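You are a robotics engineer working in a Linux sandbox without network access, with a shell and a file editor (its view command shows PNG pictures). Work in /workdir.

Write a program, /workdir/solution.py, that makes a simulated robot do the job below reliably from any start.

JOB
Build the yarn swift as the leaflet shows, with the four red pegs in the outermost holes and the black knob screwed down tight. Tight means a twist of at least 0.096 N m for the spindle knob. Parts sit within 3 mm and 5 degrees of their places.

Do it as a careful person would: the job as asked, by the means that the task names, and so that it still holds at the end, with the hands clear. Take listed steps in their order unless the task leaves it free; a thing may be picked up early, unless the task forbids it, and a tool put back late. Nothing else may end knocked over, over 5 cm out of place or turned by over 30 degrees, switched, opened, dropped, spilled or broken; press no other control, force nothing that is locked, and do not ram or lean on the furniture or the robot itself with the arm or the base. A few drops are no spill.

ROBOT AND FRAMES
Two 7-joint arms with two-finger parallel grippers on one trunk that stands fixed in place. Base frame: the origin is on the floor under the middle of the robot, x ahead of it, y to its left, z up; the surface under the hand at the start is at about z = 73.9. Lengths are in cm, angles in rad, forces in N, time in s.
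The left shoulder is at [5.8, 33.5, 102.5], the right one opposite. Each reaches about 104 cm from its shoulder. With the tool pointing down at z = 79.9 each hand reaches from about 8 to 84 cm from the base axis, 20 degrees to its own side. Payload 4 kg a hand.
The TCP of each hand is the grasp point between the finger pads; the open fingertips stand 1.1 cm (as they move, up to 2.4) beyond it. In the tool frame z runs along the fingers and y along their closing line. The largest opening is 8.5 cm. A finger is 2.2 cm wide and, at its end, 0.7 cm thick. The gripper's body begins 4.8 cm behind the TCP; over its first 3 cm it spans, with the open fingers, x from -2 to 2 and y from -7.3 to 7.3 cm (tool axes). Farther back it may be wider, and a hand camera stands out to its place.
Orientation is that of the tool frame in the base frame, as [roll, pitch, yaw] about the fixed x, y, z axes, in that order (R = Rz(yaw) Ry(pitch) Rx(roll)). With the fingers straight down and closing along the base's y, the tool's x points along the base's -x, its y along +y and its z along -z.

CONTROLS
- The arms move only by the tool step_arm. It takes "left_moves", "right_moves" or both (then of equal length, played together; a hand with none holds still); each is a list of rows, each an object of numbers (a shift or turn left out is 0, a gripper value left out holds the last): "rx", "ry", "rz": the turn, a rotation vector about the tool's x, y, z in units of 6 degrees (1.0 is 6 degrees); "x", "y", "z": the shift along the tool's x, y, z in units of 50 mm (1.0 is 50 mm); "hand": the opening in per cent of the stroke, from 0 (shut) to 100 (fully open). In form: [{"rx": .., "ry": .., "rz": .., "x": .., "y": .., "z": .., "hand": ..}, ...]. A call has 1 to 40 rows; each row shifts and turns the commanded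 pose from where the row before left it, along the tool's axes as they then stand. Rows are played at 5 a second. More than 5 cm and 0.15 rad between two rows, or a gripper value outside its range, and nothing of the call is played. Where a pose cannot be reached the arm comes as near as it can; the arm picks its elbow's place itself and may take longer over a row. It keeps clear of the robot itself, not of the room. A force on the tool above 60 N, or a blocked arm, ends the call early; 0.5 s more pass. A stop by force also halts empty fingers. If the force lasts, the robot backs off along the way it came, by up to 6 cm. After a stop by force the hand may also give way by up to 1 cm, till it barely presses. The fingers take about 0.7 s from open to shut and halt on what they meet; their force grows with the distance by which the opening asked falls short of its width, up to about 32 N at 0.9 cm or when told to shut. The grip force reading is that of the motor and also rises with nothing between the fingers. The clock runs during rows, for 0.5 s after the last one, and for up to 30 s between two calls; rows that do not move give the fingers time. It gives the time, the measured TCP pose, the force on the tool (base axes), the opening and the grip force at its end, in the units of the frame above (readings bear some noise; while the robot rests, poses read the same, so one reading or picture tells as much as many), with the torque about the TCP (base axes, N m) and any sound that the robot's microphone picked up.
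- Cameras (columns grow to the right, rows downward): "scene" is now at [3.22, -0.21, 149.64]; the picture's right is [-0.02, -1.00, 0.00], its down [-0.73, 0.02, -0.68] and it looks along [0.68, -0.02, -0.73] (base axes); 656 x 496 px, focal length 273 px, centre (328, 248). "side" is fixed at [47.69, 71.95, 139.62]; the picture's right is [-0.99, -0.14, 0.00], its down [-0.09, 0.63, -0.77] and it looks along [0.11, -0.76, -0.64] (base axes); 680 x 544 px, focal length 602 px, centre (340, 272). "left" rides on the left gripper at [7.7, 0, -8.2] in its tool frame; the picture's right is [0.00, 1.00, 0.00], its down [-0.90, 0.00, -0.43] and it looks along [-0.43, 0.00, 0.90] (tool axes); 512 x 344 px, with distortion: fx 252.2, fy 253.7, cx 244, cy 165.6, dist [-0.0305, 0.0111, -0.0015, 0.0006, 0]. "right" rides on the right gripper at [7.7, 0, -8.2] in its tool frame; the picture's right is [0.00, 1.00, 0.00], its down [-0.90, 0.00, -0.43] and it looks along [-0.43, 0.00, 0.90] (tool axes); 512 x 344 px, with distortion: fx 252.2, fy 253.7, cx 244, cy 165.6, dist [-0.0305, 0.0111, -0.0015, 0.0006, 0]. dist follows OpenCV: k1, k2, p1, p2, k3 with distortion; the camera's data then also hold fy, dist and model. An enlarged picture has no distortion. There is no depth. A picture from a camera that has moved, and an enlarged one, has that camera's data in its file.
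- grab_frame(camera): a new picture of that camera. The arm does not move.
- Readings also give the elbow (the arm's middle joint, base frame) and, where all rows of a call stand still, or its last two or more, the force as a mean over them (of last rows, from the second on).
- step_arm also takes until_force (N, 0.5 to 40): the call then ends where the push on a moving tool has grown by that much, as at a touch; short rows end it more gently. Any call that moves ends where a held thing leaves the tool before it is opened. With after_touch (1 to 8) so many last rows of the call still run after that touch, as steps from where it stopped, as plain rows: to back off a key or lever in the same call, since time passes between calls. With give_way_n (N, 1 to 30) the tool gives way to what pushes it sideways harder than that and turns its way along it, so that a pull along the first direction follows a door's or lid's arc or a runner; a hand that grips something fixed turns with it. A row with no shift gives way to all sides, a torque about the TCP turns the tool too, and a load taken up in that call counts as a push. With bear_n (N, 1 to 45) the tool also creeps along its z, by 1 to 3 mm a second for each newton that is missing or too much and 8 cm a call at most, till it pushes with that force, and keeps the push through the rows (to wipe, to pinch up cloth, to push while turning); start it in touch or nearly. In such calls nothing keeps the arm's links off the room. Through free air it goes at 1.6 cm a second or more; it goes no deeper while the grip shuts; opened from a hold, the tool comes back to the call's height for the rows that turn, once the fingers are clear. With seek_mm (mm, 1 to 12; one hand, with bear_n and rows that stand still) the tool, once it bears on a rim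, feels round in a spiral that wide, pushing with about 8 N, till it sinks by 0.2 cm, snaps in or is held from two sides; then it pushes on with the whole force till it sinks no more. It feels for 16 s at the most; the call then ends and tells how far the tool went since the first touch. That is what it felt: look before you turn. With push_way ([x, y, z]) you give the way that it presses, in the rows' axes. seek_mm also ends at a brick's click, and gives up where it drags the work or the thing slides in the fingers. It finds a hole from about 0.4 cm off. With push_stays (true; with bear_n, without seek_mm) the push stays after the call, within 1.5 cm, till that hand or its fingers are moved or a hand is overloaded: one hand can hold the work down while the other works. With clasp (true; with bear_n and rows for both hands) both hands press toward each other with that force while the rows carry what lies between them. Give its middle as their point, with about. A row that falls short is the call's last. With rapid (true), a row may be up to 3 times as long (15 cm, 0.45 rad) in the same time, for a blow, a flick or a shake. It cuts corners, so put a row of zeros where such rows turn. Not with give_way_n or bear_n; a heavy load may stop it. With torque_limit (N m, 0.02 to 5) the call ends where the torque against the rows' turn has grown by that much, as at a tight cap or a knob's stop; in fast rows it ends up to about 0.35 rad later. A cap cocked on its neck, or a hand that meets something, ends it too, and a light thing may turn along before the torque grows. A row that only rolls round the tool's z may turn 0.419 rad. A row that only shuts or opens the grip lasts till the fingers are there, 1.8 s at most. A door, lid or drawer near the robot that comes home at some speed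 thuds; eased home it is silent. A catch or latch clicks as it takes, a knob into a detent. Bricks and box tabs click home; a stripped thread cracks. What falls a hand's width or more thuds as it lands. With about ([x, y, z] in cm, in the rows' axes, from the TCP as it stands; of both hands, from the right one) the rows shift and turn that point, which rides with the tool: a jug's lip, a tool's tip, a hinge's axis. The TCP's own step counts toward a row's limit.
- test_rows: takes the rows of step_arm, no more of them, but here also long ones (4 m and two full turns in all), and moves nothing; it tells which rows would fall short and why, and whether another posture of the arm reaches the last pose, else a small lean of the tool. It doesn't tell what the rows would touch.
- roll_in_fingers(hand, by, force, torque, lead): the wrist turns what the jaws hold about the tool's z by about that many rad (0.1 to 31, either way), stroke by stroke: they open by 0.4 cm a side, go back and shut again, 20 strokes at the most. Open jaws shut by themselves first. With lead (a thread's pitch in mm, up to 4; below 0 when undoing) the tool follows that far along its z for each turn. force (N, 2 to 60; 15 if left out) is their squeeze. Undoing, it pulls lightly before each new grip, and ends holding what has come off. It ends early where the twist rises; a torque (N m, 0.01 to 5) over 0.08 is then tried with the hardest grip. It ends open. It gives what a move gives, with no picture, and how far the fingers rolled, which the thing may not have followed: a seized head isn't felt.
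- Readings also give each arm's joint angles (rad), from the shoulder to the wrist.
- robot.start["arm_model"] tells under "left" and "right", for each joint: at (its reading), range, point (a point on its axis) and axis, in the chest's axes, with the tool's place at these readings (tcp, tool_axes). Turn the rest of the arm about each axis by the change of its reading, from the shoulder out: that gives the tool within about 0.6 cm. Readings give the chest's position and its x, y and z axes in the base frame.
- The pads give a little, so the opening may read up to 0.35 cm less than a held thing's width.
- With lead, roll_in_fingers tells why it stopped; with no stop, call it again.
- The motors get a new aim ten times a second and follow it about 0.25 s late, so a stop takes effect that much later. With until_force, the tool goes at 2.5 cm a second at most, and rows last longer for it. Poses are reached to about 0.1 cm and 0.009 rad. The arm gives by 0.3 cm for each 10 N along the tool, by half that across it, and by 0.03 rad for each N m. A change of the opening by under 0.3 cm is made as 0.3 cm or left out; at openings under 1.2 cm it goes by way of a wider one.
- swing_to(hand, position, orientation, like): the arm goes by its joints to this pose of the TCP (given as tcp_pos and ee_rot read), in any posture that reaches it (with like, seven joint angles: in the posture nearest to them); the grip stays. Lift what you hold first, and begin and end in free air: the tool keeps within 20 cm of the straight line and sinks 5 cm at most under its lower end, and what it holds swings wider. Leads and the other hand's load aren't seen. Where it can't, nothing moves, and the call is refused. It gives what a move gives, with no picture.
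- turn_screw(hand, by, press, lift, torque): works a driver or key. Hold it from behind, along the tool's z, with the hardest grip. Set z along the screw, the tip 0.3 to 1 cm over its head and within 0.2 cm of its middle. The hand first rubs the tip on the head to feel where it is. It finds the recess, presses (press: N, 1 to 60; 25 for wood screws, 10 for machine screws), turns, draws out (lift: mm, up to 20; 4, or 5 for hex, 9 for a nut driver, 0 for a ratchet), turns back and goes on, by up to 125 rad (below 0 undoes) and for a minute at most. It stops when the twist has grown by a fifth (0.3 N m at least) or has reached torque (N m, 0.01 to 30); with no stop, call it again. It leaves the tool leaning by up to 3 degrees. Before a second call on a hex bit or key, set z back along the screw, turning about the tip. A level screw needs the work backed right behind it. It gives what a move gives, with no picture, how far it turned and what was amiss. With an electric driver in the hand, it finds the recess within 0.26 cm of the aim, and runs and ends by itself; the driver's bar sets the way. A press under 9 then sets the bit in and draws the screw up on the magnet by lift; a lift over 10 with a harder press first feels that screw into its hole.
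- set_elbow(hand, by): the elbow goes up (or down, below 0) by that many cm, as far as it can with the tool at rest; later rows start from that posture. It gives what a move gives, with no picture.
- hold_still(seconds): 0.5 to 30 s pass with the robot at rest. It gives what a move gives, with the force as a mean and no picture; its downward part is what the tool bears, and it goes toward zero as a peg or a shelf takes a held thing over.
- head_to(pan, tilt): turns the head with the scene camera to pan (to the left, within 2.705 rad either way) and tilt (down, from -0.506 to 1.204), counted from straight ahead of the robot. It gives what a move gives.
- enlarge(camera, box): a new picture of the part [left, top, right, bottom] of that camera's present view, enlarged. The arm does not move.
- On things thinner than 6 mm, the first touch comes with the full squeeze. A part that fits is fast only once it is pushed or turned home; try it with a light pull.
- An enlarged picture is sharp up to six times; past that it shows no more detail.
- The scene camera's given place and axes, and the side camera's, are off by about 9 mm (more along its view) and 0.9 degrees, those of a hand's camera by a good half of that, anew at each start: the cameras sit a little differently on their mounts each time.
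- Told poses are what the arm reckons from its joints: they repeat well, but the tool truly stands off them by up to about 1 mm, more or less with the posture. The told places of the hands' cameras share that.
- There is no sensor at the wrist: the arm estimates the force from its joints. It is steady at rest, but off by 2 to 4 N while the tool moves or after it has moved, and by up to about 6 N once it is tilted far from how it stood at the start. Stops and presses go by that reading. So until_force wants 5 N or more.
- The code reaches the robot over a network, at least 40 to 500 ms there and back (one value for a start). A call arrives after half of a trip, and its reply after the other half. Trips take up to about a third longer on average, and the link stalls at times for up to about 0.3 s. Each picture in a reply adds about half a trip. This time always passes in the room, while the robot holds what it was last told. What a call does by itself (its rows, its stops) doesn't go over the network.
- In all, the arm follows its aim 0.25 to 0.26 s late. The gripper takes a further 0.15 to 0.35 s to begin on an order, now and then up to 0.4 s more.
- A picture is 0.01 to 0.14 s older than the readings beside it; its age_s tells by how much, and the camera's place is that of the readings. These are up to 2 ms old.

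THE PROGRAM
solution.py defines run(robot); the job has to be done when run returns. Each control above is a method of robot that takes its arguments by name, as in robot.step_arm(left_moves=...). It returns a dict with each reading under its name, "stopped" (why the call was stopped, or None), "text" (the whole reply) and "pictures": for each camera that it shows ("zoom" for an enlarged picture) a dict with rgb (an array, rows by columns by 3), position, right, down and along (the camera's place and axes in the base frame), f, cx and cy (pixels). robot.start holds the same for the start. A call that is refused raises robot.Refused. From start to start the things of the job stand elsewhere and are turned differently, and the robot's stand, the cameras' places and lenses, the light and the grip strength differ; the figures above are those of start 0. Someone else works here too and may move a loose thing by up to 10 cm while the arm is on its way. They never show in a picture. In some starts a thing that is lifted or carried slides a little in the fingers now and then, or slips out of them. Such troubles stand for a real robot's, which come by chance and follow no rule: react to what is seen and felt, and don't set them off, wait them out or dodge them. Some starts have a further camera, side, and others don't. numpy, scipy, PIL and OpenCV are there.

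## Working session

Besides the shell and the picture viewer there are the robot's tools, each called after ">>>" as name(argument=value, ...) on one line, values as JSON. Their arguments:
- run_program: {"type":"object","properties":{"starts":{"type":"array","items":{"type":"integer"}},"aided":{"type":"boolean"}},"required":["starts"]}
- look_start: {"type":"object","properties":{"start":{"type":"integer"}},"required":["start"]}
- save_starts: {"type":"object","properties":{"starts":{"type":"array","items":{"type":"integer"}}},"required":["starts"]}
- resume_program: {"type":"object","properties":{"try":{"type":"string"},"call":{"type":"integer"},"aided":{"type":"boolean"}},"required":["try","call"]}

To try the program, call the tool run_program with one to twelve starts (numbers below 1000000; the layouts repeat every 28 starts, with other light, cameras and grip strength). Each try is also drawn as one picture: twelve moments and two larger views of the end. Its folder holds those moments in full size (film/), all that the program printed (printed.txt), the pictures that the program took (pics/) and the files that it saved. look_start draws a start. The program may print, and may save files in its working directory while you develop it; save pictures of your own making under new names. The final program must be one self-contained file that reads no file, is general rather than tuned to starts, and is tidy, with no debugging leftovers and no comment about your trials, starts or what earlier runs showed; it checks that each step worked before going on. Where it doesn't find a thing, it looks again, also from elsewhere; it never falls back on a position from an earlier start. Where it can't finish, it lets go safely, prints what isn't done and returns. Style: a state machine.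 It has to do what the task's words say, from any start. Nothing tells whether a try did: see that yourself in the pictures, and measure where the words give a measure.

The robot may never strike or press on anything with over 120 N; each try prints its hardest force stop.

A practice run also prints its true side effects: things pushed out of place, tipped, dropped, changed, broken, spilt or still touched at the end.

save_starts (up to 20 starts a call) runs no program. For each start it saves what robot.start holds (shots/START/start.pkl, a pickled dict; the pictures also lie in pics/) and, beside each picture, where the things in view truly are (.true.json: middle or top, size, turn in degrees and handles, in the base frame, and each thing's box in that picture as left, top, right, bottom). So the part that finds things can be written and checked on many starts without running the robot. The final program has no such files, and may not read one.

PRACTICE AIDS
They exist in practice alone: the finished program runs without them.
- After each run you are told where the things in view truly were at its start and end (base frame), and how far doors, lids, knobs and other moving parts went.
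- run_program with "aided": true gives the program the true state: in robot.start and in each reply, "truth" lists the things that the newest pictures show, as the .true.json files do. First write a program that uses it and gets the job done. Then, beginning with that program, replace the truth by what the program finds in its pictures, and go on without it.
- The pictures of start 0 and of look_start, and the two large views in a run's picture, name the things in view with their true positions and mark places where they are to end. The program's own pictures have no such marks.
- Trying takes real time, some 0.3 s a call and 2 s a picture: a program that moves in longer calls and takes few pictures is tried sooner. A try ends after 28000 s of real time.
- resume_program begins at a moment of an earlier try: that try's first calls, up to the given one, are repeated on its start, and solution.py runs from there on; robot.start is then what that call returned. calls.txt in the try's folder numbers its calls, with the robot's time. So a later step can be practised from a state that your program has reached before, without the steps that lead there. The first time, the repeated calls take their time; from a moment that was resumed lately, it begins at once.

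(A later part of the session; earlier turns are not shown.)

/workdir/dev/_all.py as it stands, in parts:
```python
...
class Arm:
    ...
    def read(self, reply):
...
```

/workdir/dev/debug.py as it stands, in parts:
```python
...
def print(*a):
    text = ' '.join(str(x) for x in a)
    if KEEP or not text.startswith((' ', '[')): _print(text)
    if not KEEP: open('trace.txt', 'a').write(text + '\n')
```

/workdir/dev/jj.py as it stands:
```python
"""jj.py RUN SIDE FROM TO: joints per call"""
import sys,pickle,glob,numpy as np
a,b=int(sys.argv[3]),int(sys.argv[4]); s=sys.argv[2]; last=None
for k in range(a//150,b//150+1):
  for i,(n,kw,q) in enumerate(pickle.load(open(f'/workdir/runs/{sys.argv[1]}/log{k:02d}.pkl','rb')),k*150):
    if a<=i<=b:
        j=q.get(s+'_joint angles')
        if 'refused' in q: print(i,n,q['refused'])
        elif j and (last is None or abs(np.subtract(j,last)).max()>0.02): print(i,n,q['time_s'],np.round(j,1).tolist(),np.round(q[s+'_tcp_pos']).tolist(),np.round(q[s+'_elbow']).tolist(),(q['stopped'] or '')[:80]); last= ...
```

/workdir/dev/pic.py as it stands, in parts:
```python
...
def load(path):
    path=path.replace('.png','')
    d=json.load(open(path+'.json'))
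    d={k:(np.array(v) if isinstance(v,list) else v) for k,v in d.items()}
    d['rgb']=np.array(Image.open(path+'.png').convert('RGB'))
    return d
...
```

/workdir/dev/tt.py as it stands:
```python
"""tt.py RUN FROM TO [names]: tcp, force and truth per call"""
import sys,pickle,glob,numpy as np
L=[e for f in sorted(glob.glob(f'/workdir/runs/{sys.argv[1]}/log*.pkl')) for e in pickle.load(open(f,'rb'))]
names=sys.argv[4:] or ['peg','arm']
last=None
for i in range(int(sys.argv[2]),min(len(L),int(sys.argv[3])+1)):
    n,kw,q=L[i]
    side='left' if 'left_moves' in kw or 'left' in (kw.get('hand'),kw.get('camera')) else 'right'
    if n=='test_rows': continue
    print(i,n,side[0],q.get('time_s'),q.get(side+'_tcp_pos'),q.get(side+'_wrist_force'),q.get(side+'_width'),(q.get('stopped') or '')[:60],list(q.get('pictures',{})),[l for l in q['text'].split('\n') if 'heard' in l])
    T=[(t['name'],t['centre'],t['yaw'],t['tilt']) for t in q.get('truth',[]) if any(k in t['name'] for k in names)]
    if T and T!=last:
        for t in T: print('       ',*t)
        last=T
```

View /workdir/dev/m.png

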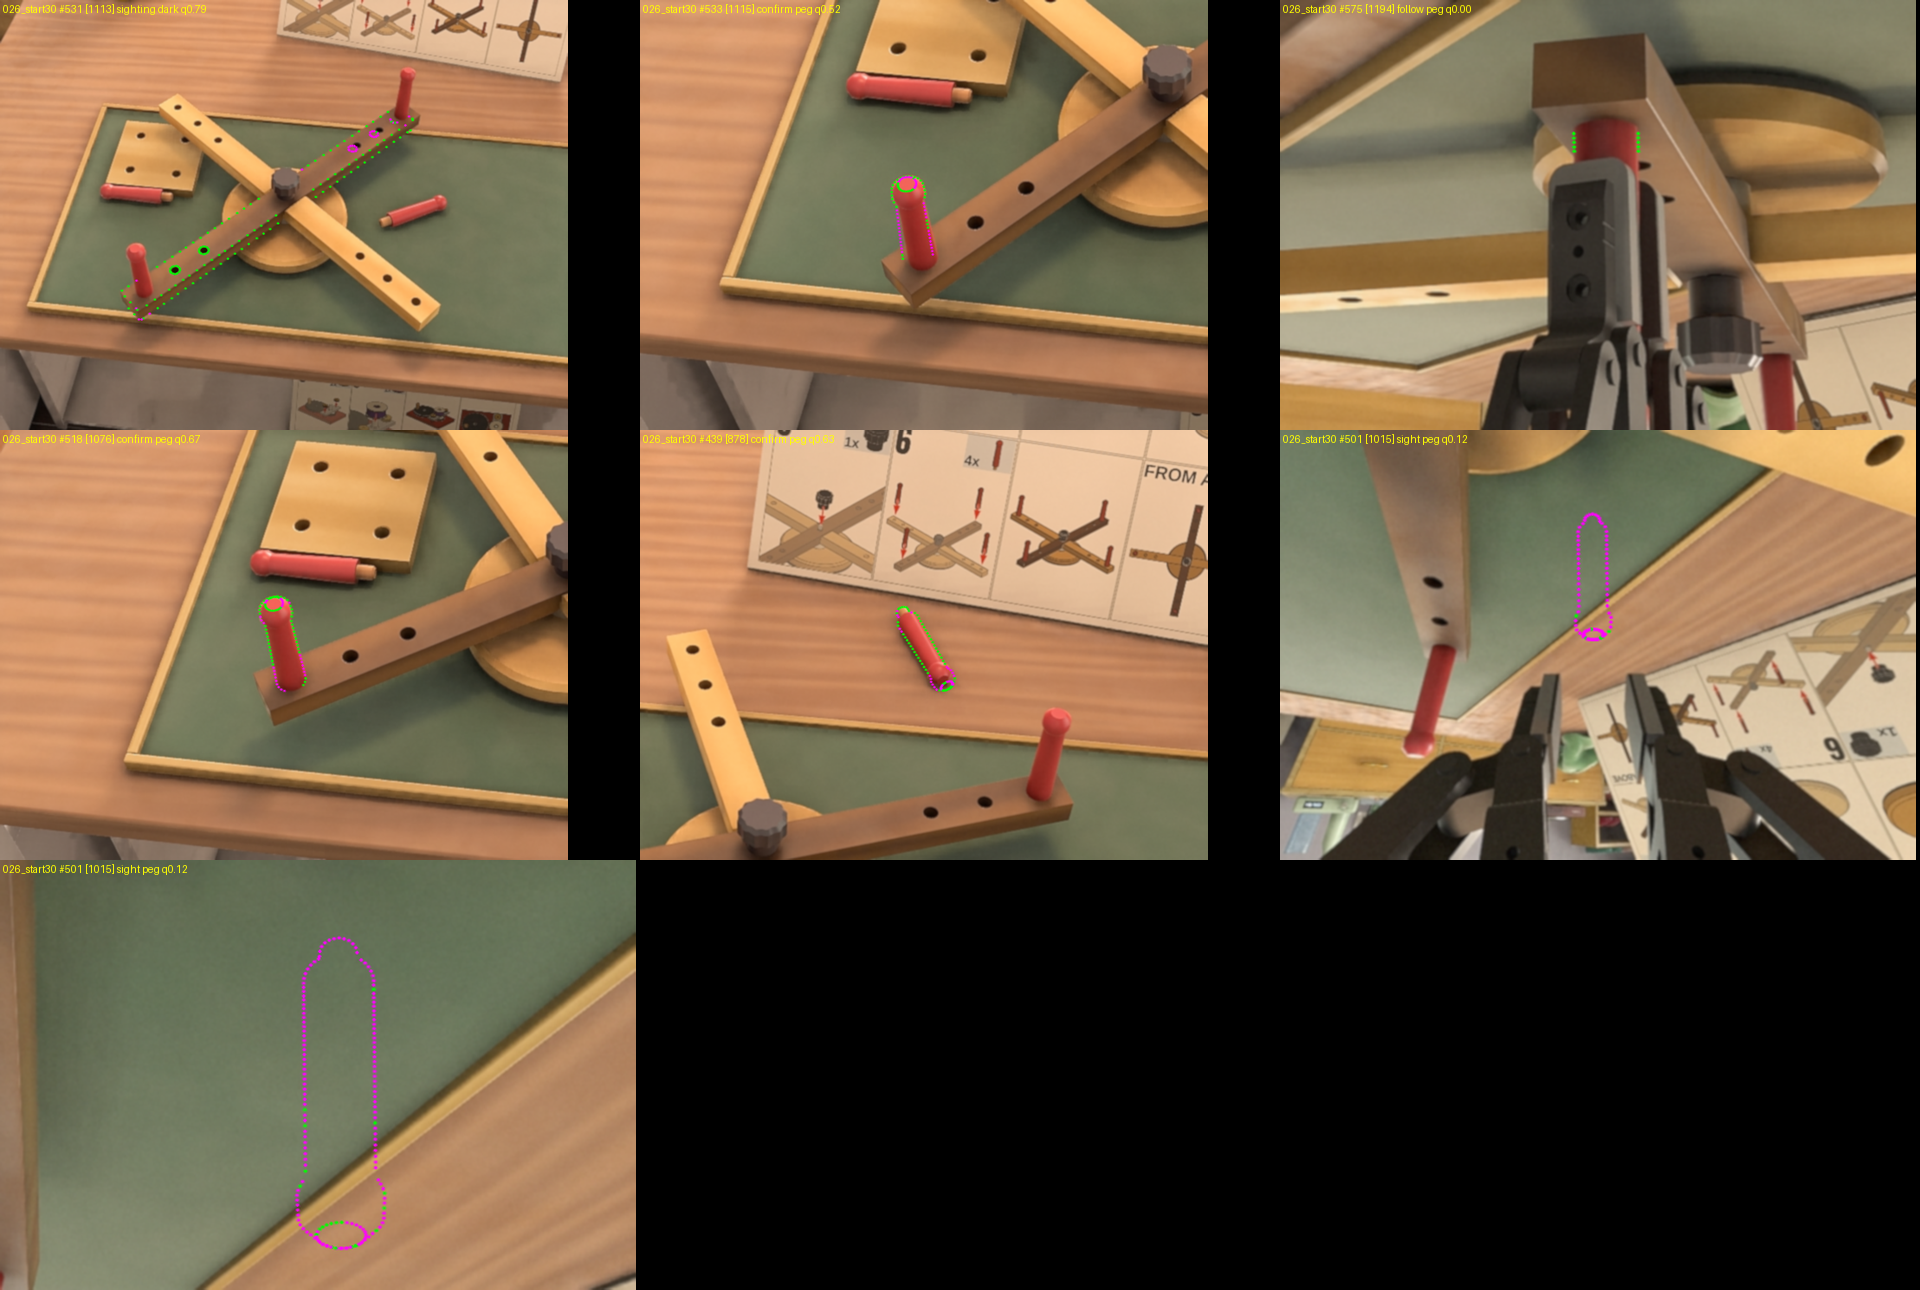

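```bash
cd /workdir && python3 dev/jj.py 026_start30 right 1850 1875; python3 dev/tt.py 026_start30 1866 1871 | cut -c1-150; python3 - <<'E'
import pickle,numpy as np
L=pickle.load(open('/workdir/runs/026_start30/log12.pkl','rb'))
n,kw,q=L[1869-1800]; print(np.round([[r[k] for k in ('x','y','z','rx','ry','rz')] for r in kw['right_moves']],2)); print(q['text'][:1500])
E
python3 dev/f.py 026_start30 934 936 937
```

```text
1850 step_arm 2035.0 [-1.1, 0.1, -0.4, 1.8, 0.0, 1.3, 0.4] [30.0, -55.0, 105.0] [7.0, -36.0, 144.0] 
1851 step_arm 2039.1 [-0.1, 1.0, -0.4, 1.1, -0.2, 1.2, -1.2] [61.0, -16.0, 85.0] [41.0, -38.0, 126.0] 
1854 step_arm 2044.0 [-0.1, 1.1, -0.4, 1.2, -0.2, 1.1, -1.2] [61.0, -16.0, 78.0] [43.0, -39.0, 122.0] 
1857 step_arm 2049.8 [-0.1, 1.1, -0.4, 1.1, -0.2, 1.2, -1.2] [61.0, -16.0, 80.0] [42.0, -38.0, 123.0] 
1858 step_arm 2051.8 [-0.1, 0.9, -0.4, 1.1, -0.2, 1.3, -1.2] [61.0, -16.0, 88.0] [40.0, -38.0, 127.0] 
1859 step_arm 2058.5 [-0.4, 1.6, -1.6, 1.5, 0.7, 1.0, 1.1] [50.0, 3.0, 89.0] [45.0, -50.0, 104.0] 
1869 step_arm 2071.9 [-0.2, 1.5, -1.5, 1.5, 0.7, 0.8, 1.0] [47.0, 13.0, 88.0] [47.0, -42.0, 104.0] 
1866 enlarge r None None None None  ['zoom'] []
        pale swift arm [59.1, 0.7, 80.1] -137.0 0
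        dark swift arm [59.2, 0.7, 80.1] -47.0 0
        red swift peg [62.7, 18.9, 76.2] -6.0 90
        red swift peg [45.9, 15.0, 84.1] -67.0 0
        red swift peg [49.7, 4.8, 87.6] 154.0 0
        red swift peg [72.4, -13.6, 84.1] 151.0 0
1867 enlarge r None None None None  ['zoom'] []
1868 enlarge r None None None None  ['zoom'] []
1869 step_arm r 2071.9 [46.82, 13.12, 87.93] [-1.7, 0.2, -3.3] 1.48  [] ['heard: thud, thud, thud, thud']
        pale swift arm [67.0, 5.8, 80.8] -36.0 8
        dark swift arm [67.1, 5.8, 80.8] 52.0 8
        red swift peg [54.8, 18.8, 76.2] -177.0 90
        red swift peg [-111.1, 252.8, 4.9] -122.0 73
        red swift peg [46.1, 15.0, 86.0] 156.0 17
        red swift peg [134.5, 287.9, 63.1] 116.0 90
1870 enlarge r None None None None  ['zoom'] []
        pale swift arm [67.0, 5.8, 80.8] -36.0 8
        dark swift arm [67.1, 5.8, 80.8] 52.0 8
        red swift peg [54.4, 18.7, 76.2] -177.0 90
        red swift peg [-99.6, 258.4, 4.5] 114.0 108
        red swift peg [46.1, 15.0, 86.0] 156.0 17
        red swift peg [134.2, 288.4, 63.1] 118.0 90
1871 enlarge l None None None None  ['zoom'] []
        pale swift arm [67.0, 5.8, 80.8] -36.0 8
        dark swift arm [67.1, 5.8, 80.8] 52.0 8
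        red swift peg [54.2, 18.7, 76.2] -177.0 90
        red swift peg [-88.0, 268.7, 2.5] 24.0 84
        red swift peg [46.2, 15.0, 86.0] 156.0 17
        red swift peg [134.2, 288.4, 63.1] 118.0 90
[[ 0.07  0.    0.12  0.03  0.02  0.04]
 [ 0.07  0.    0.11 -0.   -0.    0.  ]
 [ 0.07  0.    0.11 -0.   -0.    0.  ]
 [ 0.07  0.    0.11 -0.   -0.    0.  ]
 [ 0.07  0.    0.11 -0.   -0.    0.  ]
 [ 0.07  0.    0.11 -0.   -0.    0.  ]
 [ 0.07  0.    0.11 -0.   -0.    0.  ]
 [ 0.07  0.    0.11 -0.   -0.    0.  ]
 [ 0.07  0.    0.11 -0.   -0.    0.  ]
 [ 0.07  0.    0.11 -0.   -0.    0.  ]
 [ 0.07  0.    0.11 -0.   -0.    0.  ]
 [ 0.07  0.    0.11 -0.   -0.    0.  ]
 [ 0.07  0.    0.11 -0.   -0.    0.  ]
 [ 0.07  0.    0.11 -0.   -0.    0.  ]
 [ 0.07  0.    0.11 -0.   -0.    0.  ]
 [ 0.07  0.    0.11 -0.   -0.    0.  ]
 [-0.1   0.    0.06  0.   -0.    0.  ]
 [-0.1   0.    0.06  0.   -0.    0.  ]
 [ 0.    0.    0.    0.    0.    0.  ]
 [ 0.    0.    0.    0.    0.    0.  ]
 [ 0.    0.    0.    0.    0.    0.  ]]
time_s: 2071.9
left_tcp_pos: [62.63, 34.6, 88.44]
left_ee_rot: [-3.14, 0.436, 0.876]
left_wrist_force: [4.3, 1.1, 1.6]
left_mean force: [4.21, 1.11, 1.61]
left_wrist_torque: [-0.33, 0.5, -0.19]
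left_width: 8.52
left_finger_force: 0.0
left_joint angles: [-0.038, 1.026, 0.401, 0.833, -0.569, 1.712, -0.525]
left_elbow: [42.09, 35.0, 124.1]
right_tcp_pos: [46.82, 13.12, 87.93]
right_ee_rot: [-3.131, -1.037, 1.911]
right_wrist_force: [-1.7, 0.2, -3.3]
right_mean force: [-2.05, 0.25, -3.42]
right_wrist_torque: [0.41, 0.21, -0.03]
right_width: 1.48
right_finger_force: 59.0
right_joint angles: [-0.188, 1.539, -1.522, 1.471, 0.71, 0.78, 1.012]
right_elbow: [47.1, -42.01, 104.42]
right joints allow a turn about the tool's z of: [5.236, -2.269]
chest position: [0.02, -0.0, 102.49]
chest axes: [[1.0, 0.0, 0.0], [0.0, 1.0, 0.0], [0.0, 0.0, 1.0]]
head pan, tilt: [0.0, 0.85]
heard: thud, thud, thud, thud
```

View /workdir/dev/m.png

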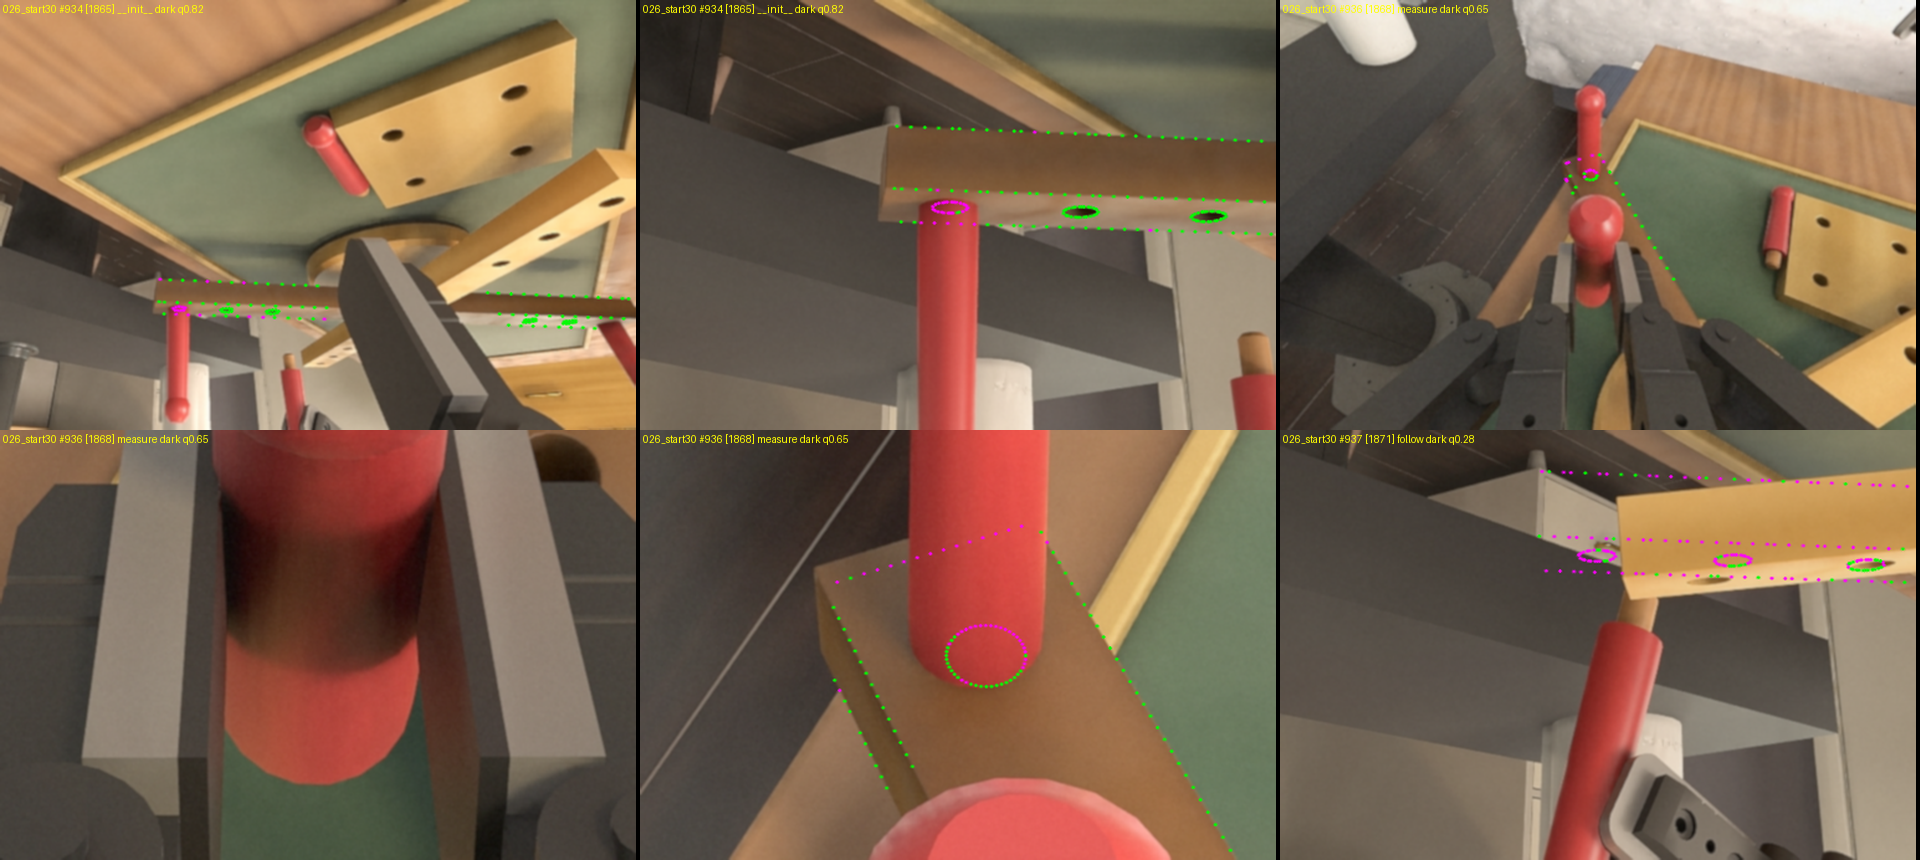

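```bash
cd /workdir && cat dev/x_release.py | head -70; cat > dev/t6.py <<'E'
import pickle,glob,collections,numpy as np,re
T=collections.Counter()
for d in sorted(glob.glob('/workdir/runs/02[1356]_*')):
    ns=[int(m) for m in re.findall(r"\[(\d+)\] \w+ t=.*heard",open(d+'/trace.txt').read())] if glob.glob(d+'/trace.txt') else []
    out=[]
    for n in ns:
        f=f'{d}/log{n//150:02d}.pkl'
        try: L=pickle.load(open(f,'rb'))
        except Exception: continue
        name,kw,q=L[n%150]
        rows=kw.get('left_moves') or kw.get('right_moves') or []
        kind=name if name!='step_arm' else ('open' if rows[-1].get('hand',0)>0 or rows[0].get('hand',0)>0 else 'shut' if 'hand' in rows[0] else 'nudge' if len(rows)<=4 else 'move')
        if name=='hold_still':
            p=L[n%150-1][1]; rows=p.get('left_moves') or p.get('right_moves') or [{}]
            kind+=' after '+('open' if rows[-1].get('hand',0)>0 else 'shut' if 'hand' in rows[0] else 'move')
        out.append((n,kind)); T[kind]+=1
    if out: print(d[-12:],out)
print(T)
E
timeout 550 python3 dev/t6.py
```

```text
# ---- experiment: regrip / release cycles
SEATS.update({"peg 1": in_hole("pale", -1), "peg 2": in_hole("pale", 1), "peg 3": in_hole("dark", -1), "peg 4": in_hole("dark", 1)})
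_seat = Builder.seat
CYC = []
BUDGET = 1500
def _pegs(): return [t for t in REC.truth if 'red swift peg' in t['name']]
def _near(p):
    P = _pegs(); return min(P, key=lambda t: length(p - t['centre'])) if P else None
def _bars(): return [(t['yaw'], t['tilt']) for k in ('pale', 'dark') for t in REC.truth if k + ' swift' in t['name']]
def seat(self):
    nxt = _seat(self)
    if not self.name.startswith('peg'): return nxt
    arm = self.arm; peg = self.scene.loose[self.name]; rng = np.random.default_rng(int(abs(peg.place[0] * 1e5)))
    mid = peg.middle
    def check():
        arm.camera.look(); t = _near(mid)
        return t if t and t['tilt'] < 10 and length(mid - t['centre']) < 2.5 else None
    t = check()
    wide = 100 * (opening_for(peg) - 0.4) / WIDE_OPEN
    T0 = arm.tool; A = T0[:3, :3]; bottom = peg.place; now = [T0]
    def rows(*Ts):
        out = []
        for T in Ts:
            c = seen_from(now[0], T); now[0] = T; out += [row(c[:3, 3], turn_vector(c[:3, :3])), row()]
        return out
    radial = (mid - self.scene.loose['foot'].place) * (1, 1, 0); radial /= length(radial)
    # upright the hand first
    fix = turn(np.cross(peg.axis, UP)); T0 = pose(bottom - fix @ bottom, fix) @ T0
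    c0 = np.array(t['centre']) if t else 0
    n = 0
    while t and n < 45 and len(REC.log) < BUDGET and not any(b[1] >= 1 for b in _bars()):
        n += 1
        d = (np.array(t['centre']) - c0) * (1, 1, 0)
        if length(d) > 0.25: T0 = pose(d) @ T0; bottom = bottom + d; c0 = c0 + d; mid = mid + d
        tilt, way = rng.choice([0, 0, 1, 1.5]), rng.integers(4)
        dz, off, style = rng.choice([0.2, 0.1, 0, 0, -0.1]), rng.choice([0, 0, 0.1, -0.1]), rng.choice(['A', 'B'])
        arm.step(rows(T0) + [row(), {'hand': 0}]); t0 = check(); G = arm.tool; b0 = _bars(); w = float(arm.opening)
        if not t0: print('CYC thrown at grip'); t = None; break
        R = turn(level(arm.stance.heading + way * np.pi / 2) * tilt * DEG)
        T1 = pose(bottom - R @ bottom + off * radial + UP * dz, R) @ T0
        arm.step(rows(pose(UP * 0.2) @ T0, pose(UP * (0.2 - dz)) @ T1, T1) + [row(), row()]); t1 = check(); b1 = _bars()
        F = REC.log[-2][2][arm.side + '_wrist_force']
        M = arm.tool @ np.linalg.inv(G); mv = carried(M, bottom) - bottom; H = turn(UP * arm.stance.heading)
        if style == 'A': arm.step([{'hand': wide}])
        else: arm.step([{'hand': 100 * o / WIDE_OPEN} for o in (w - 0.55, w - 0.2, w + 0.15, w + 0.5)] + [{'hand': wide}])
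        t = check(); b2 = _bars()
        rec = dict(name=self.name, call=len(REC.log), style=str(style), tilt=float(tilt), way=int(way), dz=float(dz), off=float(off), mv=(mv @ H).round(3).tolist(), rad=round(float(mv @ radial), 3),
                   rot=np.degrees(turn_vector(M[:3, :3]) @ H).round(2).tolist(), radial=round(float(radial @ H[:, 1]), 2), F=F, w=w, bars=(b0, b1, b2), thrown=not t, up=len(self.scene.seated) - 4,
                   dyaw=None if not (t and t1) else float(nearest(t['yaw'] - t1['yaw'], 0, 180)), ptilt=t and t['tilt'])
        CYC.append(rec); print(' CYC', rec)
    pickle.dump(CYC, open('cyc.pkl', 'wb'))
    print(self.name, n, 'ok' if t else 'THROWN')
    if len(REC.log) > BUDGET - 150: return State.END
    return nxt
Builder.seat = seat
_choose = Builder.choose
Builder.choose = lambda self: State.END if len(REC.log) > BUDGET - 100 else _choose(self)
Builder.push = lambda self: State.END
s/021_start0 [(748, 'open'), (749, 'move')]
s/021_start9 [(966, 'nudge')]
s/023_start0 [(633, 'open'), (634, 'move')]
/025_start30 [(1099, 'open'), (1251, 'move')]
/025_start32 [(968, 'move')]
/025_start33 [(868, 'move')]
/025_start34 [(553, 'open'), (854, 'open'), (1505, 'move')]
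/025_start38 [(895, 'move')]
/025_start43 [(608, 'move'), (796, 'open')]
/025_start44 [(572, 'open'), (1258, 'open')]
/025_start46 [(577, 'move'), (804, 'open')]
/025_start47 [(1274, 'nudge'), (1276, 'move')]
/026_start30 [(675, 'open'), (1699, 'nudge'), (1869, 'move'), (1924, 'move')]
Counter({'move': 12, 'open': 10, 'nudge': 3})
```

```bash
cd /workdir && for d in runs/026_*; do echo "$d: $(grep -c 'LINE_UP' $d/trace.txt) lineups; dark tips: $(grep 'sighting s dark' $d/trace.txt | sed 's/.* q\([0-9.]*\) .*tilt \([0-9.\/]*\) dyaw \(.*\)/\1:\2/' | head -6 | tr '\n' ' ') heights: $(grep 'height over' $d/trace.txt | awk '{print $NF}' | head -10 | tr '\n' ' ')"; done; for d in runs/026_*; do grep -B1 "VERIFY peg" $d/trace.txt | grep way | head -4| sed 's/.*way//; s/tcpz [0-9.]*//; s/q\[.*//' | tr '\n' '|'; echo; done
```

```text
runs/026_start0: 8 lineups; dark tips: 0.94:0.5/0 0.99:0.5/0 0.95:0.5/0 0.98:0.5/0 0.98:0.5/0  heights: -0.02 -0.04 -0.02 -0.03 -0.87 0.07 0.06 0.01 0.03 
runs/026_start1: 9 lineups; dark tips: 0.98:0.1/0 0.99:0.3/0 0.99:0.2/0 0.98:0.2/0 0.98:0.2/0  heights: -0.02 -0.02 -0.04 -0.16 -0.85 -0.05 0.03 0.04 0.02 
runs/026_start11: 8 lineups; dark tips: 0.95:0.2/0 0.96:0.0/0 0.94:0.2/0 0.94:0.1/0 0.95:0.1/0  heights: -0.02 0.01 -0.06 0.05 -0.76 0.02 0.06 0.02 0.03 
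runs/026_start12: 8 lineups; dark tips: 0.86:0.2/0 0.87:4.4/4 0.78:0.2/0 0.85:0.2/0 0.85:0.2/0  heights: -0.03 -0.01 -0.02 -0.16 -0.74 0.07 0.04 0.03 0.01 
runs/026_start15: 8 lineups; dark tips: 0.97:0.3/0 0.97:4.2/4 0.98:0.3/0 0.97:0.3/0 0.97:0.3/0  heights: 0.03 -0.06 -0.04 -0.12 -0.75 0.05 -0.00 0.06 0.01 
runs/026_start30: 17 lineups; dark tips: 0.99:0.4/0 0.97:3.5/4 0.92:3.1/4 0.96:1.0/1 0.99:0.5/0 0.97:0.8/0  heights: -0.04 -0.03 -0.02 -0.12 -0.76 -0.03 -0.06 0.03 -0.09 -0.03 
runs/026_start33: 9 lineups; dark tips: 0.99:0.2/0 0.97:0.3/0 0.96:0.2/0 0.97:0.2/0 0.97:0.2/0  heights: -0.04 -0.02 -0.05 -0.15 -0.79 0.11 0.19 0.09 0.02 
runs/026_start38: 9 lineups; dark tips: 0.95:0.4/0 0.92:0.2/0 0.89:0.4/0 0.89:0.4/0 0.92:0.4/0  heights: 0.00 -0.03 -0.04 -0.17 -0.82 0.08 0.04 0.10 0.02 
runs/026_start46: 8 lineups; dark tips: 0.96:0.1/0 0.98:0.2/0 0.97:0.1/0 0.97:0.1/0 0.97:0.1/0  heights: 0.01 -0.04 -0.13 0.08 -0.80 0.03 0.06 0.01 0.03 
runs/026_start7: 9 lineups; dark tips: 0.94:0.1/0 0.92:0.1/0 0.92:0.1/0 0.92:0.1/0 0.93:0.1/0 0.89:0.2/0  heights: 0.01 -0.02 -0.01 -0.01 -0.77 0.02 0.04 0.01 0.02 
runs/026_start8: 8 lineups; dark tips: 0.94:0.1/0 0.91:0.3/0 0.90:0.1/0 0.91:0.1/0 0.90:0.1/0  heights: -0.01 -0.04 -0.06 -0.05 -0.77 0.05 0.03 -0.05 0.03 
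runs/026_start9: 10 lineups; dark tips: 0.92:0.0/0 0.88:1.5/2 0.86:0.0/0 0.87:0.0/0 0.87:0.0/0  heights: -0.04 -0.11 -0.07 -0.14 -0.81 0.03 0.14 0.05 0.02 
 [-0.05 -0.02  1.19]  pressed 0.08 tip [-0.2  0.1] | [-0.02  0.06  1.21]  pressed 0.04 tip [-0.2 -0.1] | [-0.01 -0.01  1.19]  pressed 0.02 tip [-0.2 -0.1] | [-0.04 -0.02  1.18]  pressed 0.09 tip [ 0.  -0.3] |
 [-0.03 -0.01  1.2 ]  pressed 0.14 tip [-0.1 -0. ] | [ 0.02 -0.03  1.2 ]  pressed 0.05 tip [-0.   0.1] | [-0.03 -0.05  1.2 ]  pressed 0.09 tip [0.  0.2] | [-0.02 -0.03  1.18]  pressed 0.05 tip [0.  0.1] |
 [ 0.02 -0.08  1.18]  pressed 0.11 tip [-0.1 -0.1] | [ 0.01 -0.01  1.19]  pressed 0.09 tip [0.3 0.1] | [-0.04 -0.01  1.19]  pressed 0.05 tip [-0.3 -0. ] | [-0.05  0.06  1.14]  pressed -0.02 tip [ 0.2 -0.1] |
 [-0.02 -0.09  1.15]  pressed 0.12 tip [0.  0.2] | [-0.01  0.01  1.21]  pressed 0.10 tip [-0.1  0.3] | [0.02 0.06 1.25]  pressed 0.08 tip [ 0.2 -0.3] | [-0.01 -0.05  1.23]  pressed 0.05 tip [0.2 0.1] |
 [-0.03 -0.03  1.17]  pressed 0.08 tip [ 0.3 -0.2] | [ 0.06 -0.01  1.19]  pressed 0.13 tip [ 0.2 -0.2] | [-0.02 -0.02  1.17]  pressed 0.11 tip [ 0.1 -0.2] | [-0.01 -0.04  1.17]  pressed 0.05 tip [-0.  -0.2] |
 [-0.    0.01  1.22]  pressed 0.14 tip [ 0.  -0.1] | [0.01 0.01 1.19]  pressed 0.04 tip [-0.3 -0.1] | [-0.02 -0.08  1.18]  pressed 0.06 tip [-0.2 -0.1] | [ 0.02 -0.06  1.26]  pressed 0.04 tip [-0.   0.1] |
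 [ 0.01 -0.06  1.24]  pressed 0.13 tip [0.  0.2] | [ 0.03 -0.03  1.23]  pressed 0.07 tip [0.1 0. ] | [-0.04 -0.03  1.23]  pressed 0.06 tip [ 0.2 -0.1] | [ 0.01 -0.02  1.22]  pressed 0.09 tip [-0. -0.] |
 [-0.02 -0.02  1.17]  pressed 0.08 tip [ 0.2 -0.2] | [-0.03  0.04  1.14]  pressed 0.03 tip [-0.2 -0. ] | [0.01 0.02 1.19]  pressed 0.05 tip [-0.2 -0. ] | [ 0.02 -0.07  1.15]  pressed 0.10 tip [-0.   0.2] |
 [ 0.03 -0.02  1.19]  pressed 0.04 tip [ 0.3 -0.1] | [0.03 0.01 1.24]  pressed 0.06 tip [-0.1 -0.3] | [-0.03  0.07  1.27]  pressed 0.03 tip [ 0.1 -0. ] | [0.02 0.   1.2 ]  pressed 0.09 tip [-0.1 -0.1] |
 [-0.03 -0.04  1.18]  pressed 0.05 tip [0.1 0. ] | [-0.01 -0.02  1.19]  pressed 0.08 tip [ 0.1 -0.1] | [ 0.02 -0.01  1.21]  pressed 0.13 tip [ 0.1 -0. ] | [0.01 0.02 1.16]  pressed 0.10 tip [0.3 0. ] |
 [0.   0.02 1.13]  pressed 0.13 tip [-0.1  0. ] | [ 0.01 -0.02  1.17]  pressed 0.06 tip [-0.1 -0.3] | [-0.02 -0.01  1.16]  pressed 0.09 tip [ 0.2 -0.1] | [-0.06 -0.03  1.15]  pressed 0.04 tip [-0.  0.] |
 [ 0.   -0.07  1.21]  pressed 0.04 tip [ 0.1 -0.2] | [0.03 0.04 1.24]  pressed 0.09 tip [ 0.1 -0.2] | [-0.01 -0.1   1.2 ]  pressed 0.06 tip [-0.1  0.3] | [-0.01 -0.03  1.18]  pressed 0.11 tip [-0.   0.1] |
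```

```bash
cd /workdir && python3 dev/tt.py 026_start30 1001 1016 peg | cut -c1-150; python3 dev/jj.py 026_start30 right 1000 1024; cat > dev/t7.py <<'E'
import pickle,glob,numpy as np,collections
Q=collections.defaultdict(list)
for d in sorted(glob.glob('/workdir/runs/026_*/fits.pkl')):
    if 'start30' in d: continue
    for i,c in enumerate(pickle.load(open(d,'rb'))):
        Q[c['who'],c['part'][0]].append((round(c['q'],2),d.split('start')[1].split('/')[0]+'#'+str(i)))
for k,v in sorted(Q.items()):
    if k[0] in('identify','fit_whole_bar','<genexpr>'): continue
    v.sort(); print(k,len(v),'med',v[len(v)//2][0],' '.join(f'{a}:{b}' for a,b in v[:6]))
E
python3 dev/t7.py
```

```text
1001 enlarge r None None None None  ['zoom'] []
        red swift peg [62.9, 18.9, 76.2] -6.0 90
        red swift peg [54.0, 19.4, 84.1] -96.0 0
        red swift peg [85.0, -11.8, 75.6] -88.0 90
        red swift peg [64.7, -18.1, 84.1] -95.0 0
1002 step_arm r 1193.3 [82.88, -12.5, 77.26] [0.8, 1.8, 1.4] 3.13  [] []
        red swift peg [62.9, 18.9, 76.2] -6.0 90
        red swift peg [54.6, 19.0, 86.4] -97.0 6
        red swift peg [85.0, -11.8, 75.6] -88.0 90
        red swift peg [64.3, -18.3, 82.1] -96.0 4
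1003 step_arm r 1194.8 [82.89, -12.52, 77.28] [0.8, 1.8, 1.4] 1.56  [] []
        red swift peg [62.9, 18.9, 76.2] -6.0 90
        red swift peg [54.8, 19.2, 86.0] -98.0 6
        red swift peg [85.0, -11.7, 75.6] -86.0 90
        red swift peg [64.0, -18.3, 82.3] -97.0 4
1005 step_arm r 1199.0 [82.9, -12.54, 79.22] [1.0, 0.2, -0.5] 1.56  [] []
        red swift peg [62.9, 18.9, 76.2] -6.0 90
        red swift peg [55.0, 19.8, 84.1] -99.0 0
        red swift peg [85.1, -11.8, 77.6] -87.0 90
        red swift peg [63.7, -18.1, 84.1] -98.0 0
1006 step_arm r 1200.7 [82.91, -12.54, 83.51] [0.2, -0.3, -1.2] 1.56  [] []
        red swift peg [62.9, 18.9, 76.2] -6.0 90
        red swift peg [55.0, 19.8, 84.1] -99.0 0
        red swift peg [85.1, -11.8, 81.9] -79.0 90
        red swift peg [63.7, -18.1, 84.1] -98.0 0
1007 step_arm r 1207.1 [68.52, -4.98, 83.46] [1.4, 0.1, -1.6] 1.56  [] []
        red swift peg [62.7, 18.9, 76.2] -6.0 90
        red swift peg [54.9, 19.8, 84.1] -99.0 0
        red swift peg [69.2, -6.2, 81.1] -64.0 15
        red swift peg [63.5, -18.1, 84.1] -98.0 0
1008 step_arm r 1208.5 [68.48, -5.06, 83.16] [2.2, -0.6, 0.5] 1.56  [] []
        red swift peg [62.7, 18.9, 76.2] -6.0 90
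        red swift peg [54.9, 19.8, 84.1] -99.0 0
        red swift peg [69.2, -6.2, 80.8] -63.0 15
        red swift peg [63.5, -18.1, 84.1] -98.0 0
1009 step_arm r 1210.4 [68.45, -5.03, 82.07] [0.9, 0.5, -1.5] 1.56  [] []
        red swift peg [62.7, 18.9, 76.2] -6.0 90
        red swift peg [54.9, 19.8, 84.1] -99.0 0
        red swift peg [69.1, -6.2, 79.8] -63.0 15
        red swift peg [63.5, -18.1, 84.1] -98.0 0
1010 step_arm r 1212.1 [68.45, -5.03, 82.1] [1.0, 0.4, -1.4] 2.72  [] []
        red swift peg [62.7, 18.9, 76.2] -6.0 90
        red swift peg [54.9, 19.8, 84.1] -99.0 0
        red swift peg [64.7, -12.7, 76.2] 26.0 90
        red swift peg [63.5, -18.1, 84.1] -98.0 0
1011 step_arm r 1213.7 [68.53, -4.98, 88.95] [3.4, 1.8, -0.7] 2.72  [] []
        red swift peg [62.7, 18.9, 76.2] -6.0 90
        red swift peg [54.9, 19.8, 84.1] -99.0 0
        red swift peg [60.7, -14.6, 76.2] 24.0 90
        red swift peg [63.5, -18.1, 84.1] -98.0 0
1012 step_arm r 1215.2 [68.33, -5.03, 89.04] [2.0, 0.7, 0.1] 2.72  [] []
1013 step_arm r 1216.7 [68.45, -5.05, 89.13] [1.8, 0.4, -0.3] 2.72  [] []
1014 enlarge r None None None None  ['zoom'] []
1015 enlarge r None None None None  ['zoom'] []
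1016 enlarge r None None None None  ['zoom'] []
1002 step_arm 1193.3 [-0.0, 1.2, -0.5, 1.5, -0.3, -0.4, 0.7] [83.0, -12.0, 77.0] [45.0, -35.0, 119.0] 
1005 step_arm 1199.0 [-0.0, 1.1, -0.5, 1.5, -0.3, -0.4, 0.7] [83.0, -13.0, 79.0] [44.0, -35.0, 121.0] 
1006 step_arm 1200.7 [-0.0, 1.0, -0.4, 1.5, -0.4, -0.3, 0.7] [83.0, -13.0, 84.0] [42.0, -34.0, 124.0] 
1007 step_arm 1207.1 [1.0, 1.5, 1.8, 0.7, -1.1, 1.6, 1.9] [69.0, -5.0, 83.0] [30.0, 1.0, 104.0] 
1009 step_arm 1210.4 [1.0, 1.5, 1.8, 0.8, -1.1, 1.6, 1.9] [68.0, -5.0, 82.0] [30.0, 2.0, 103.0] 
1011 step_arm 1213.7 [1.0, 1.4, 1.8, 0.6, -1.1, 1.7, 1.9] [69.0, -5.0, 89.0] [31.0, 1.0, 107.0] 
1012 step_arm 1215.2 [1.0, 1.4, 1.8, 0.7, -1.1, 1.7, 1.9] [68.0, -5.0, 89.0] [30.0, 1.0, 107.0] 
1013 step_arm 1216.7 [1.0, 1.4, 1.8, 0.7, -1.1, 1.7, 1.9] [68.0, -5.0, 89.0] [31.0, 1.0, 108.0] 
1017 step_arm 1219.6 [0.9, 1.4, 1.8, 0.6, -1.1, 1.7, 1.9] [69.0, -5.0, 94.0] [32.0, -1.0, 111.0] 
1019 step_arm 1225.0 [0.4, 0.8, 2.0, 1.8, -0.7, 1.7, 1.4] [30.0, -55.0, 105.0] [34.0, -24.0, 133.0] 
1020 step_arm 1230.3 [1.8, 0.5, 2.5, 2.3, -1.6, 0.8, 1.5] [51.0, -33.0, 116.0] [2.0, -11.0, 138.0] 
1021 swing_to 1237.9 [0.1, -0.3, 0.1, 2.3, -0.3, -0.0, 0.3] [51.0, -33.0, 116.0] [-6.0, -34.0, 143.0] 
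1022 step_arm 1241.2 [-0.4, 0.0, 0.3, 1.8, -0.0, 1.3, 0.4] [30.0, -55.0, 105.0] [8.0, -34.0, 144.0] 
('__init__', 'dark') 46 med 0.93 0.76:15#248 0.77:38#231 0.84:15#197 0.86:12#215 0.87:12#262 0.88:12#164
('__init__', 'foot') 100 med 0.88 0.68:8#142 0.72:9#121 0.72:9#84 0.74:9#107 0.75:7#150 0.76:0#122
('__init__', 'pale') 44 med 0.97 0.91:1#334 0.92:1#344 0.92:1#379 0.92:33#313 0.93:1#291 0.93:15#258
('calibrate_arm', 'dark') 51 med 0.99 0.94:7#29 0.96:46#28 0.98:0#27 0.98:1#26 0.98:1#27 0.98:11#27
('calibrate_arm', 'pale') 55 med 1.0 0.93:9#19 0.95:9#17 0.96:1#17 0.96:12#17 0.96:12#19 0.96:8#19
('confirm', 'collar') 6 med 0.86 0.78:33#52 0.79:38#53 0.83:12#52 0.86:0#53 0.89:1#54 0.89:9#51
('confirm', 'dark') 41 med 0.98 0.95:46#105 0.95:46#41 0.95:46#81 0.95:8#92 0.96:7#42 0.96:7#73
('confirm', 'foot') 111 med 0.98 0.79:0#156 0.84:8#144 0.86:1#163 0.88:12#155 0.88:7#152 0.89:33#164
('confirm', 'knob') 42 med 0.91 0.87:38#75 0.88:0#79 0.88:1#57 0.88:11#91 0.88:33#102 0.88:33#111
('confirm', 'pale') 30 med 0.98 0.94:38#41 0.94:38#63 0.94:38#97 0.95:38#54 0.95:38#73 0.96:0#41
('confirm', 'peg') 444 med 0.85 0.0:7#305 0.7:7#126 0.71:11#245 0.71:7#102 0.71:7#148 0.71:7#158
('fetch', 'dark') 12 med 0.99 0.93:7#104 0.96:11#97 0.97:46#112 0.98:9#106 0.99:1#109 0.99:12#108
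('fetch', 'pale') 11 med 0.99 0.96:9#83 0.97:15#74 0.97:8#75 0.98:12#84 0.98:46#88 0.99:11#73
('follow', 'collar') 99 med 0.95 0.75:38#87 0.78:38#86 0.81:38#88 0.83:7#68 0.84:15#57 0.84:15#62
('follow', 'dark') 515 med 0.95 0.8:15#200 0.8:9#110 0.81:15#202 0.84:12#226 0.84:12#230 0.84:12#232
('follow', 'knob') 101 med 0.91 0.82:7#135 0.84:0#139 0.84:0#144 0.84:1#145 0.84:1#147 0.84:1#150
('follow', 'pale') 478 med 0.97 0.78:33#90 0.79:33#91 0.8:33#92 0.81:33#95 0.82:33#89 0.82:33#94
('follow', 'peg') 787 med 0.9 0.0:0#334 0.0:0#336 0.0:0#338 0.0:12#257 0.0:12#305 0.0:12#351
('height_of', 'collar') 11 med 0.91 0.72:15#64 0.83:1#75 0.84:33#74 0.88:11#63 0.9:38#95 0.91:7#70
('height_of', 'dark') 11 med 0.96 0.94:46#126 0.95:12#122 0.95:15#112 0.95:8#112 0.95:9#133 0.96:11#111
('height_of', 'knob') 22 med 0.92 0.89:1#153 0.89:11#135 0.89:33#163 0.89:8#134 0.91:0#146 0.91:12#145
('height_of', 'pale') 11 med 0.99 0.92:1#99 0.94:38#119 0.96:8#89 0.98:0#99 0.98:15#88 0.99:11#87
('height_of', 'peg') 44 med 0.94 0.77:11#291 0.79:33#314 0.81:7#351 0.82:8#292 0.85:7#289 0.87:15#294
('measure', 'collar') 11 med 0.94 0.87:7#57 0.91:0#63 0.92:1#64 0.92:38#83 0.93:8#53 0.94:46#66
('measure', 'dark') 36 med 0.94 0.88:9#108 0.89:9#122 0.9:15#154 0.9:38#185 0.9:7#106 0.91:46#114
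('measure', 'foot') 45 med 1.0 0.95:38#84 0.97:33#63 0.97:38#108 0.98:0#88 0.98:1#142 0.98:12#87
('measure', 'knob') 11 med 0.88 0.85:38#152 0.85:9#143 0.87:12#132 0.87:46#136 0.88:0#133 0.88:15#122
('measure', 'pale') 33 med 0.99 0.85:15#76 0.92:7#82 0.95:0#300 0.95:11#75 0.97:46#90 0.97:9#85
('measure', 'peg') 46 med 0.89 0.76:9#306 0.76:9#358 0.77:8#302 0.8:38#318 0.8:9#255 0.81:9#220
('sight', 'collar') 13 med 0.93 0.92:15#50 0.92:33#60 0.93:1#62 0.93:11#49 0.93:38#61 0.93:46#64
('sight', 'dark') 12 med 0.99 0.98:12#107 0.98:33#107 0.98:33#117 0.98:7#103 0.98:8#98 0.98:9#105
('sight', 'foot') 13 med 0.99 0.95:38#51 0.97:33#50 0.98:1#51 0.98:1#52 0.98:33#49 0.98:38#50
('sight', 'knob') 14 med 0.9 0.83:1#139 0.84:1#131 0.86:12#130 0.86:46#134 0.86:9#141 0.88:0#131
('sight', 'pale') 11 med 0.99 0.95:9#82 0.98:12#83 0.98:15#73 0.98:46#87 0.98:8#74 0.99:0#84
('sight', 'peg') 61 med 0.9 0.85:9#217 0.85:9#304 0.86:15#302 0.86:7#297 0.87:0#165 0.87:12#162
('sighting', 'dark') 57 med 0.94 0.78:12#266 0.85:12#314 0.85:12#360 0.86:12#157 0.86:9#299 0.87:12#209
('sighting', 'pale') 95 med 0.99 0.15:0#157 0.24:8#145 0.42:1#164 0.94:1#382 0.97:1#101 0.97:1#125
('tighten', 'foot') 11 med 1.0 0.98:46#154 0.99:11#142 0.99:33#161 1.0:0#153 1.0:1#160 1.0:12#152
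```

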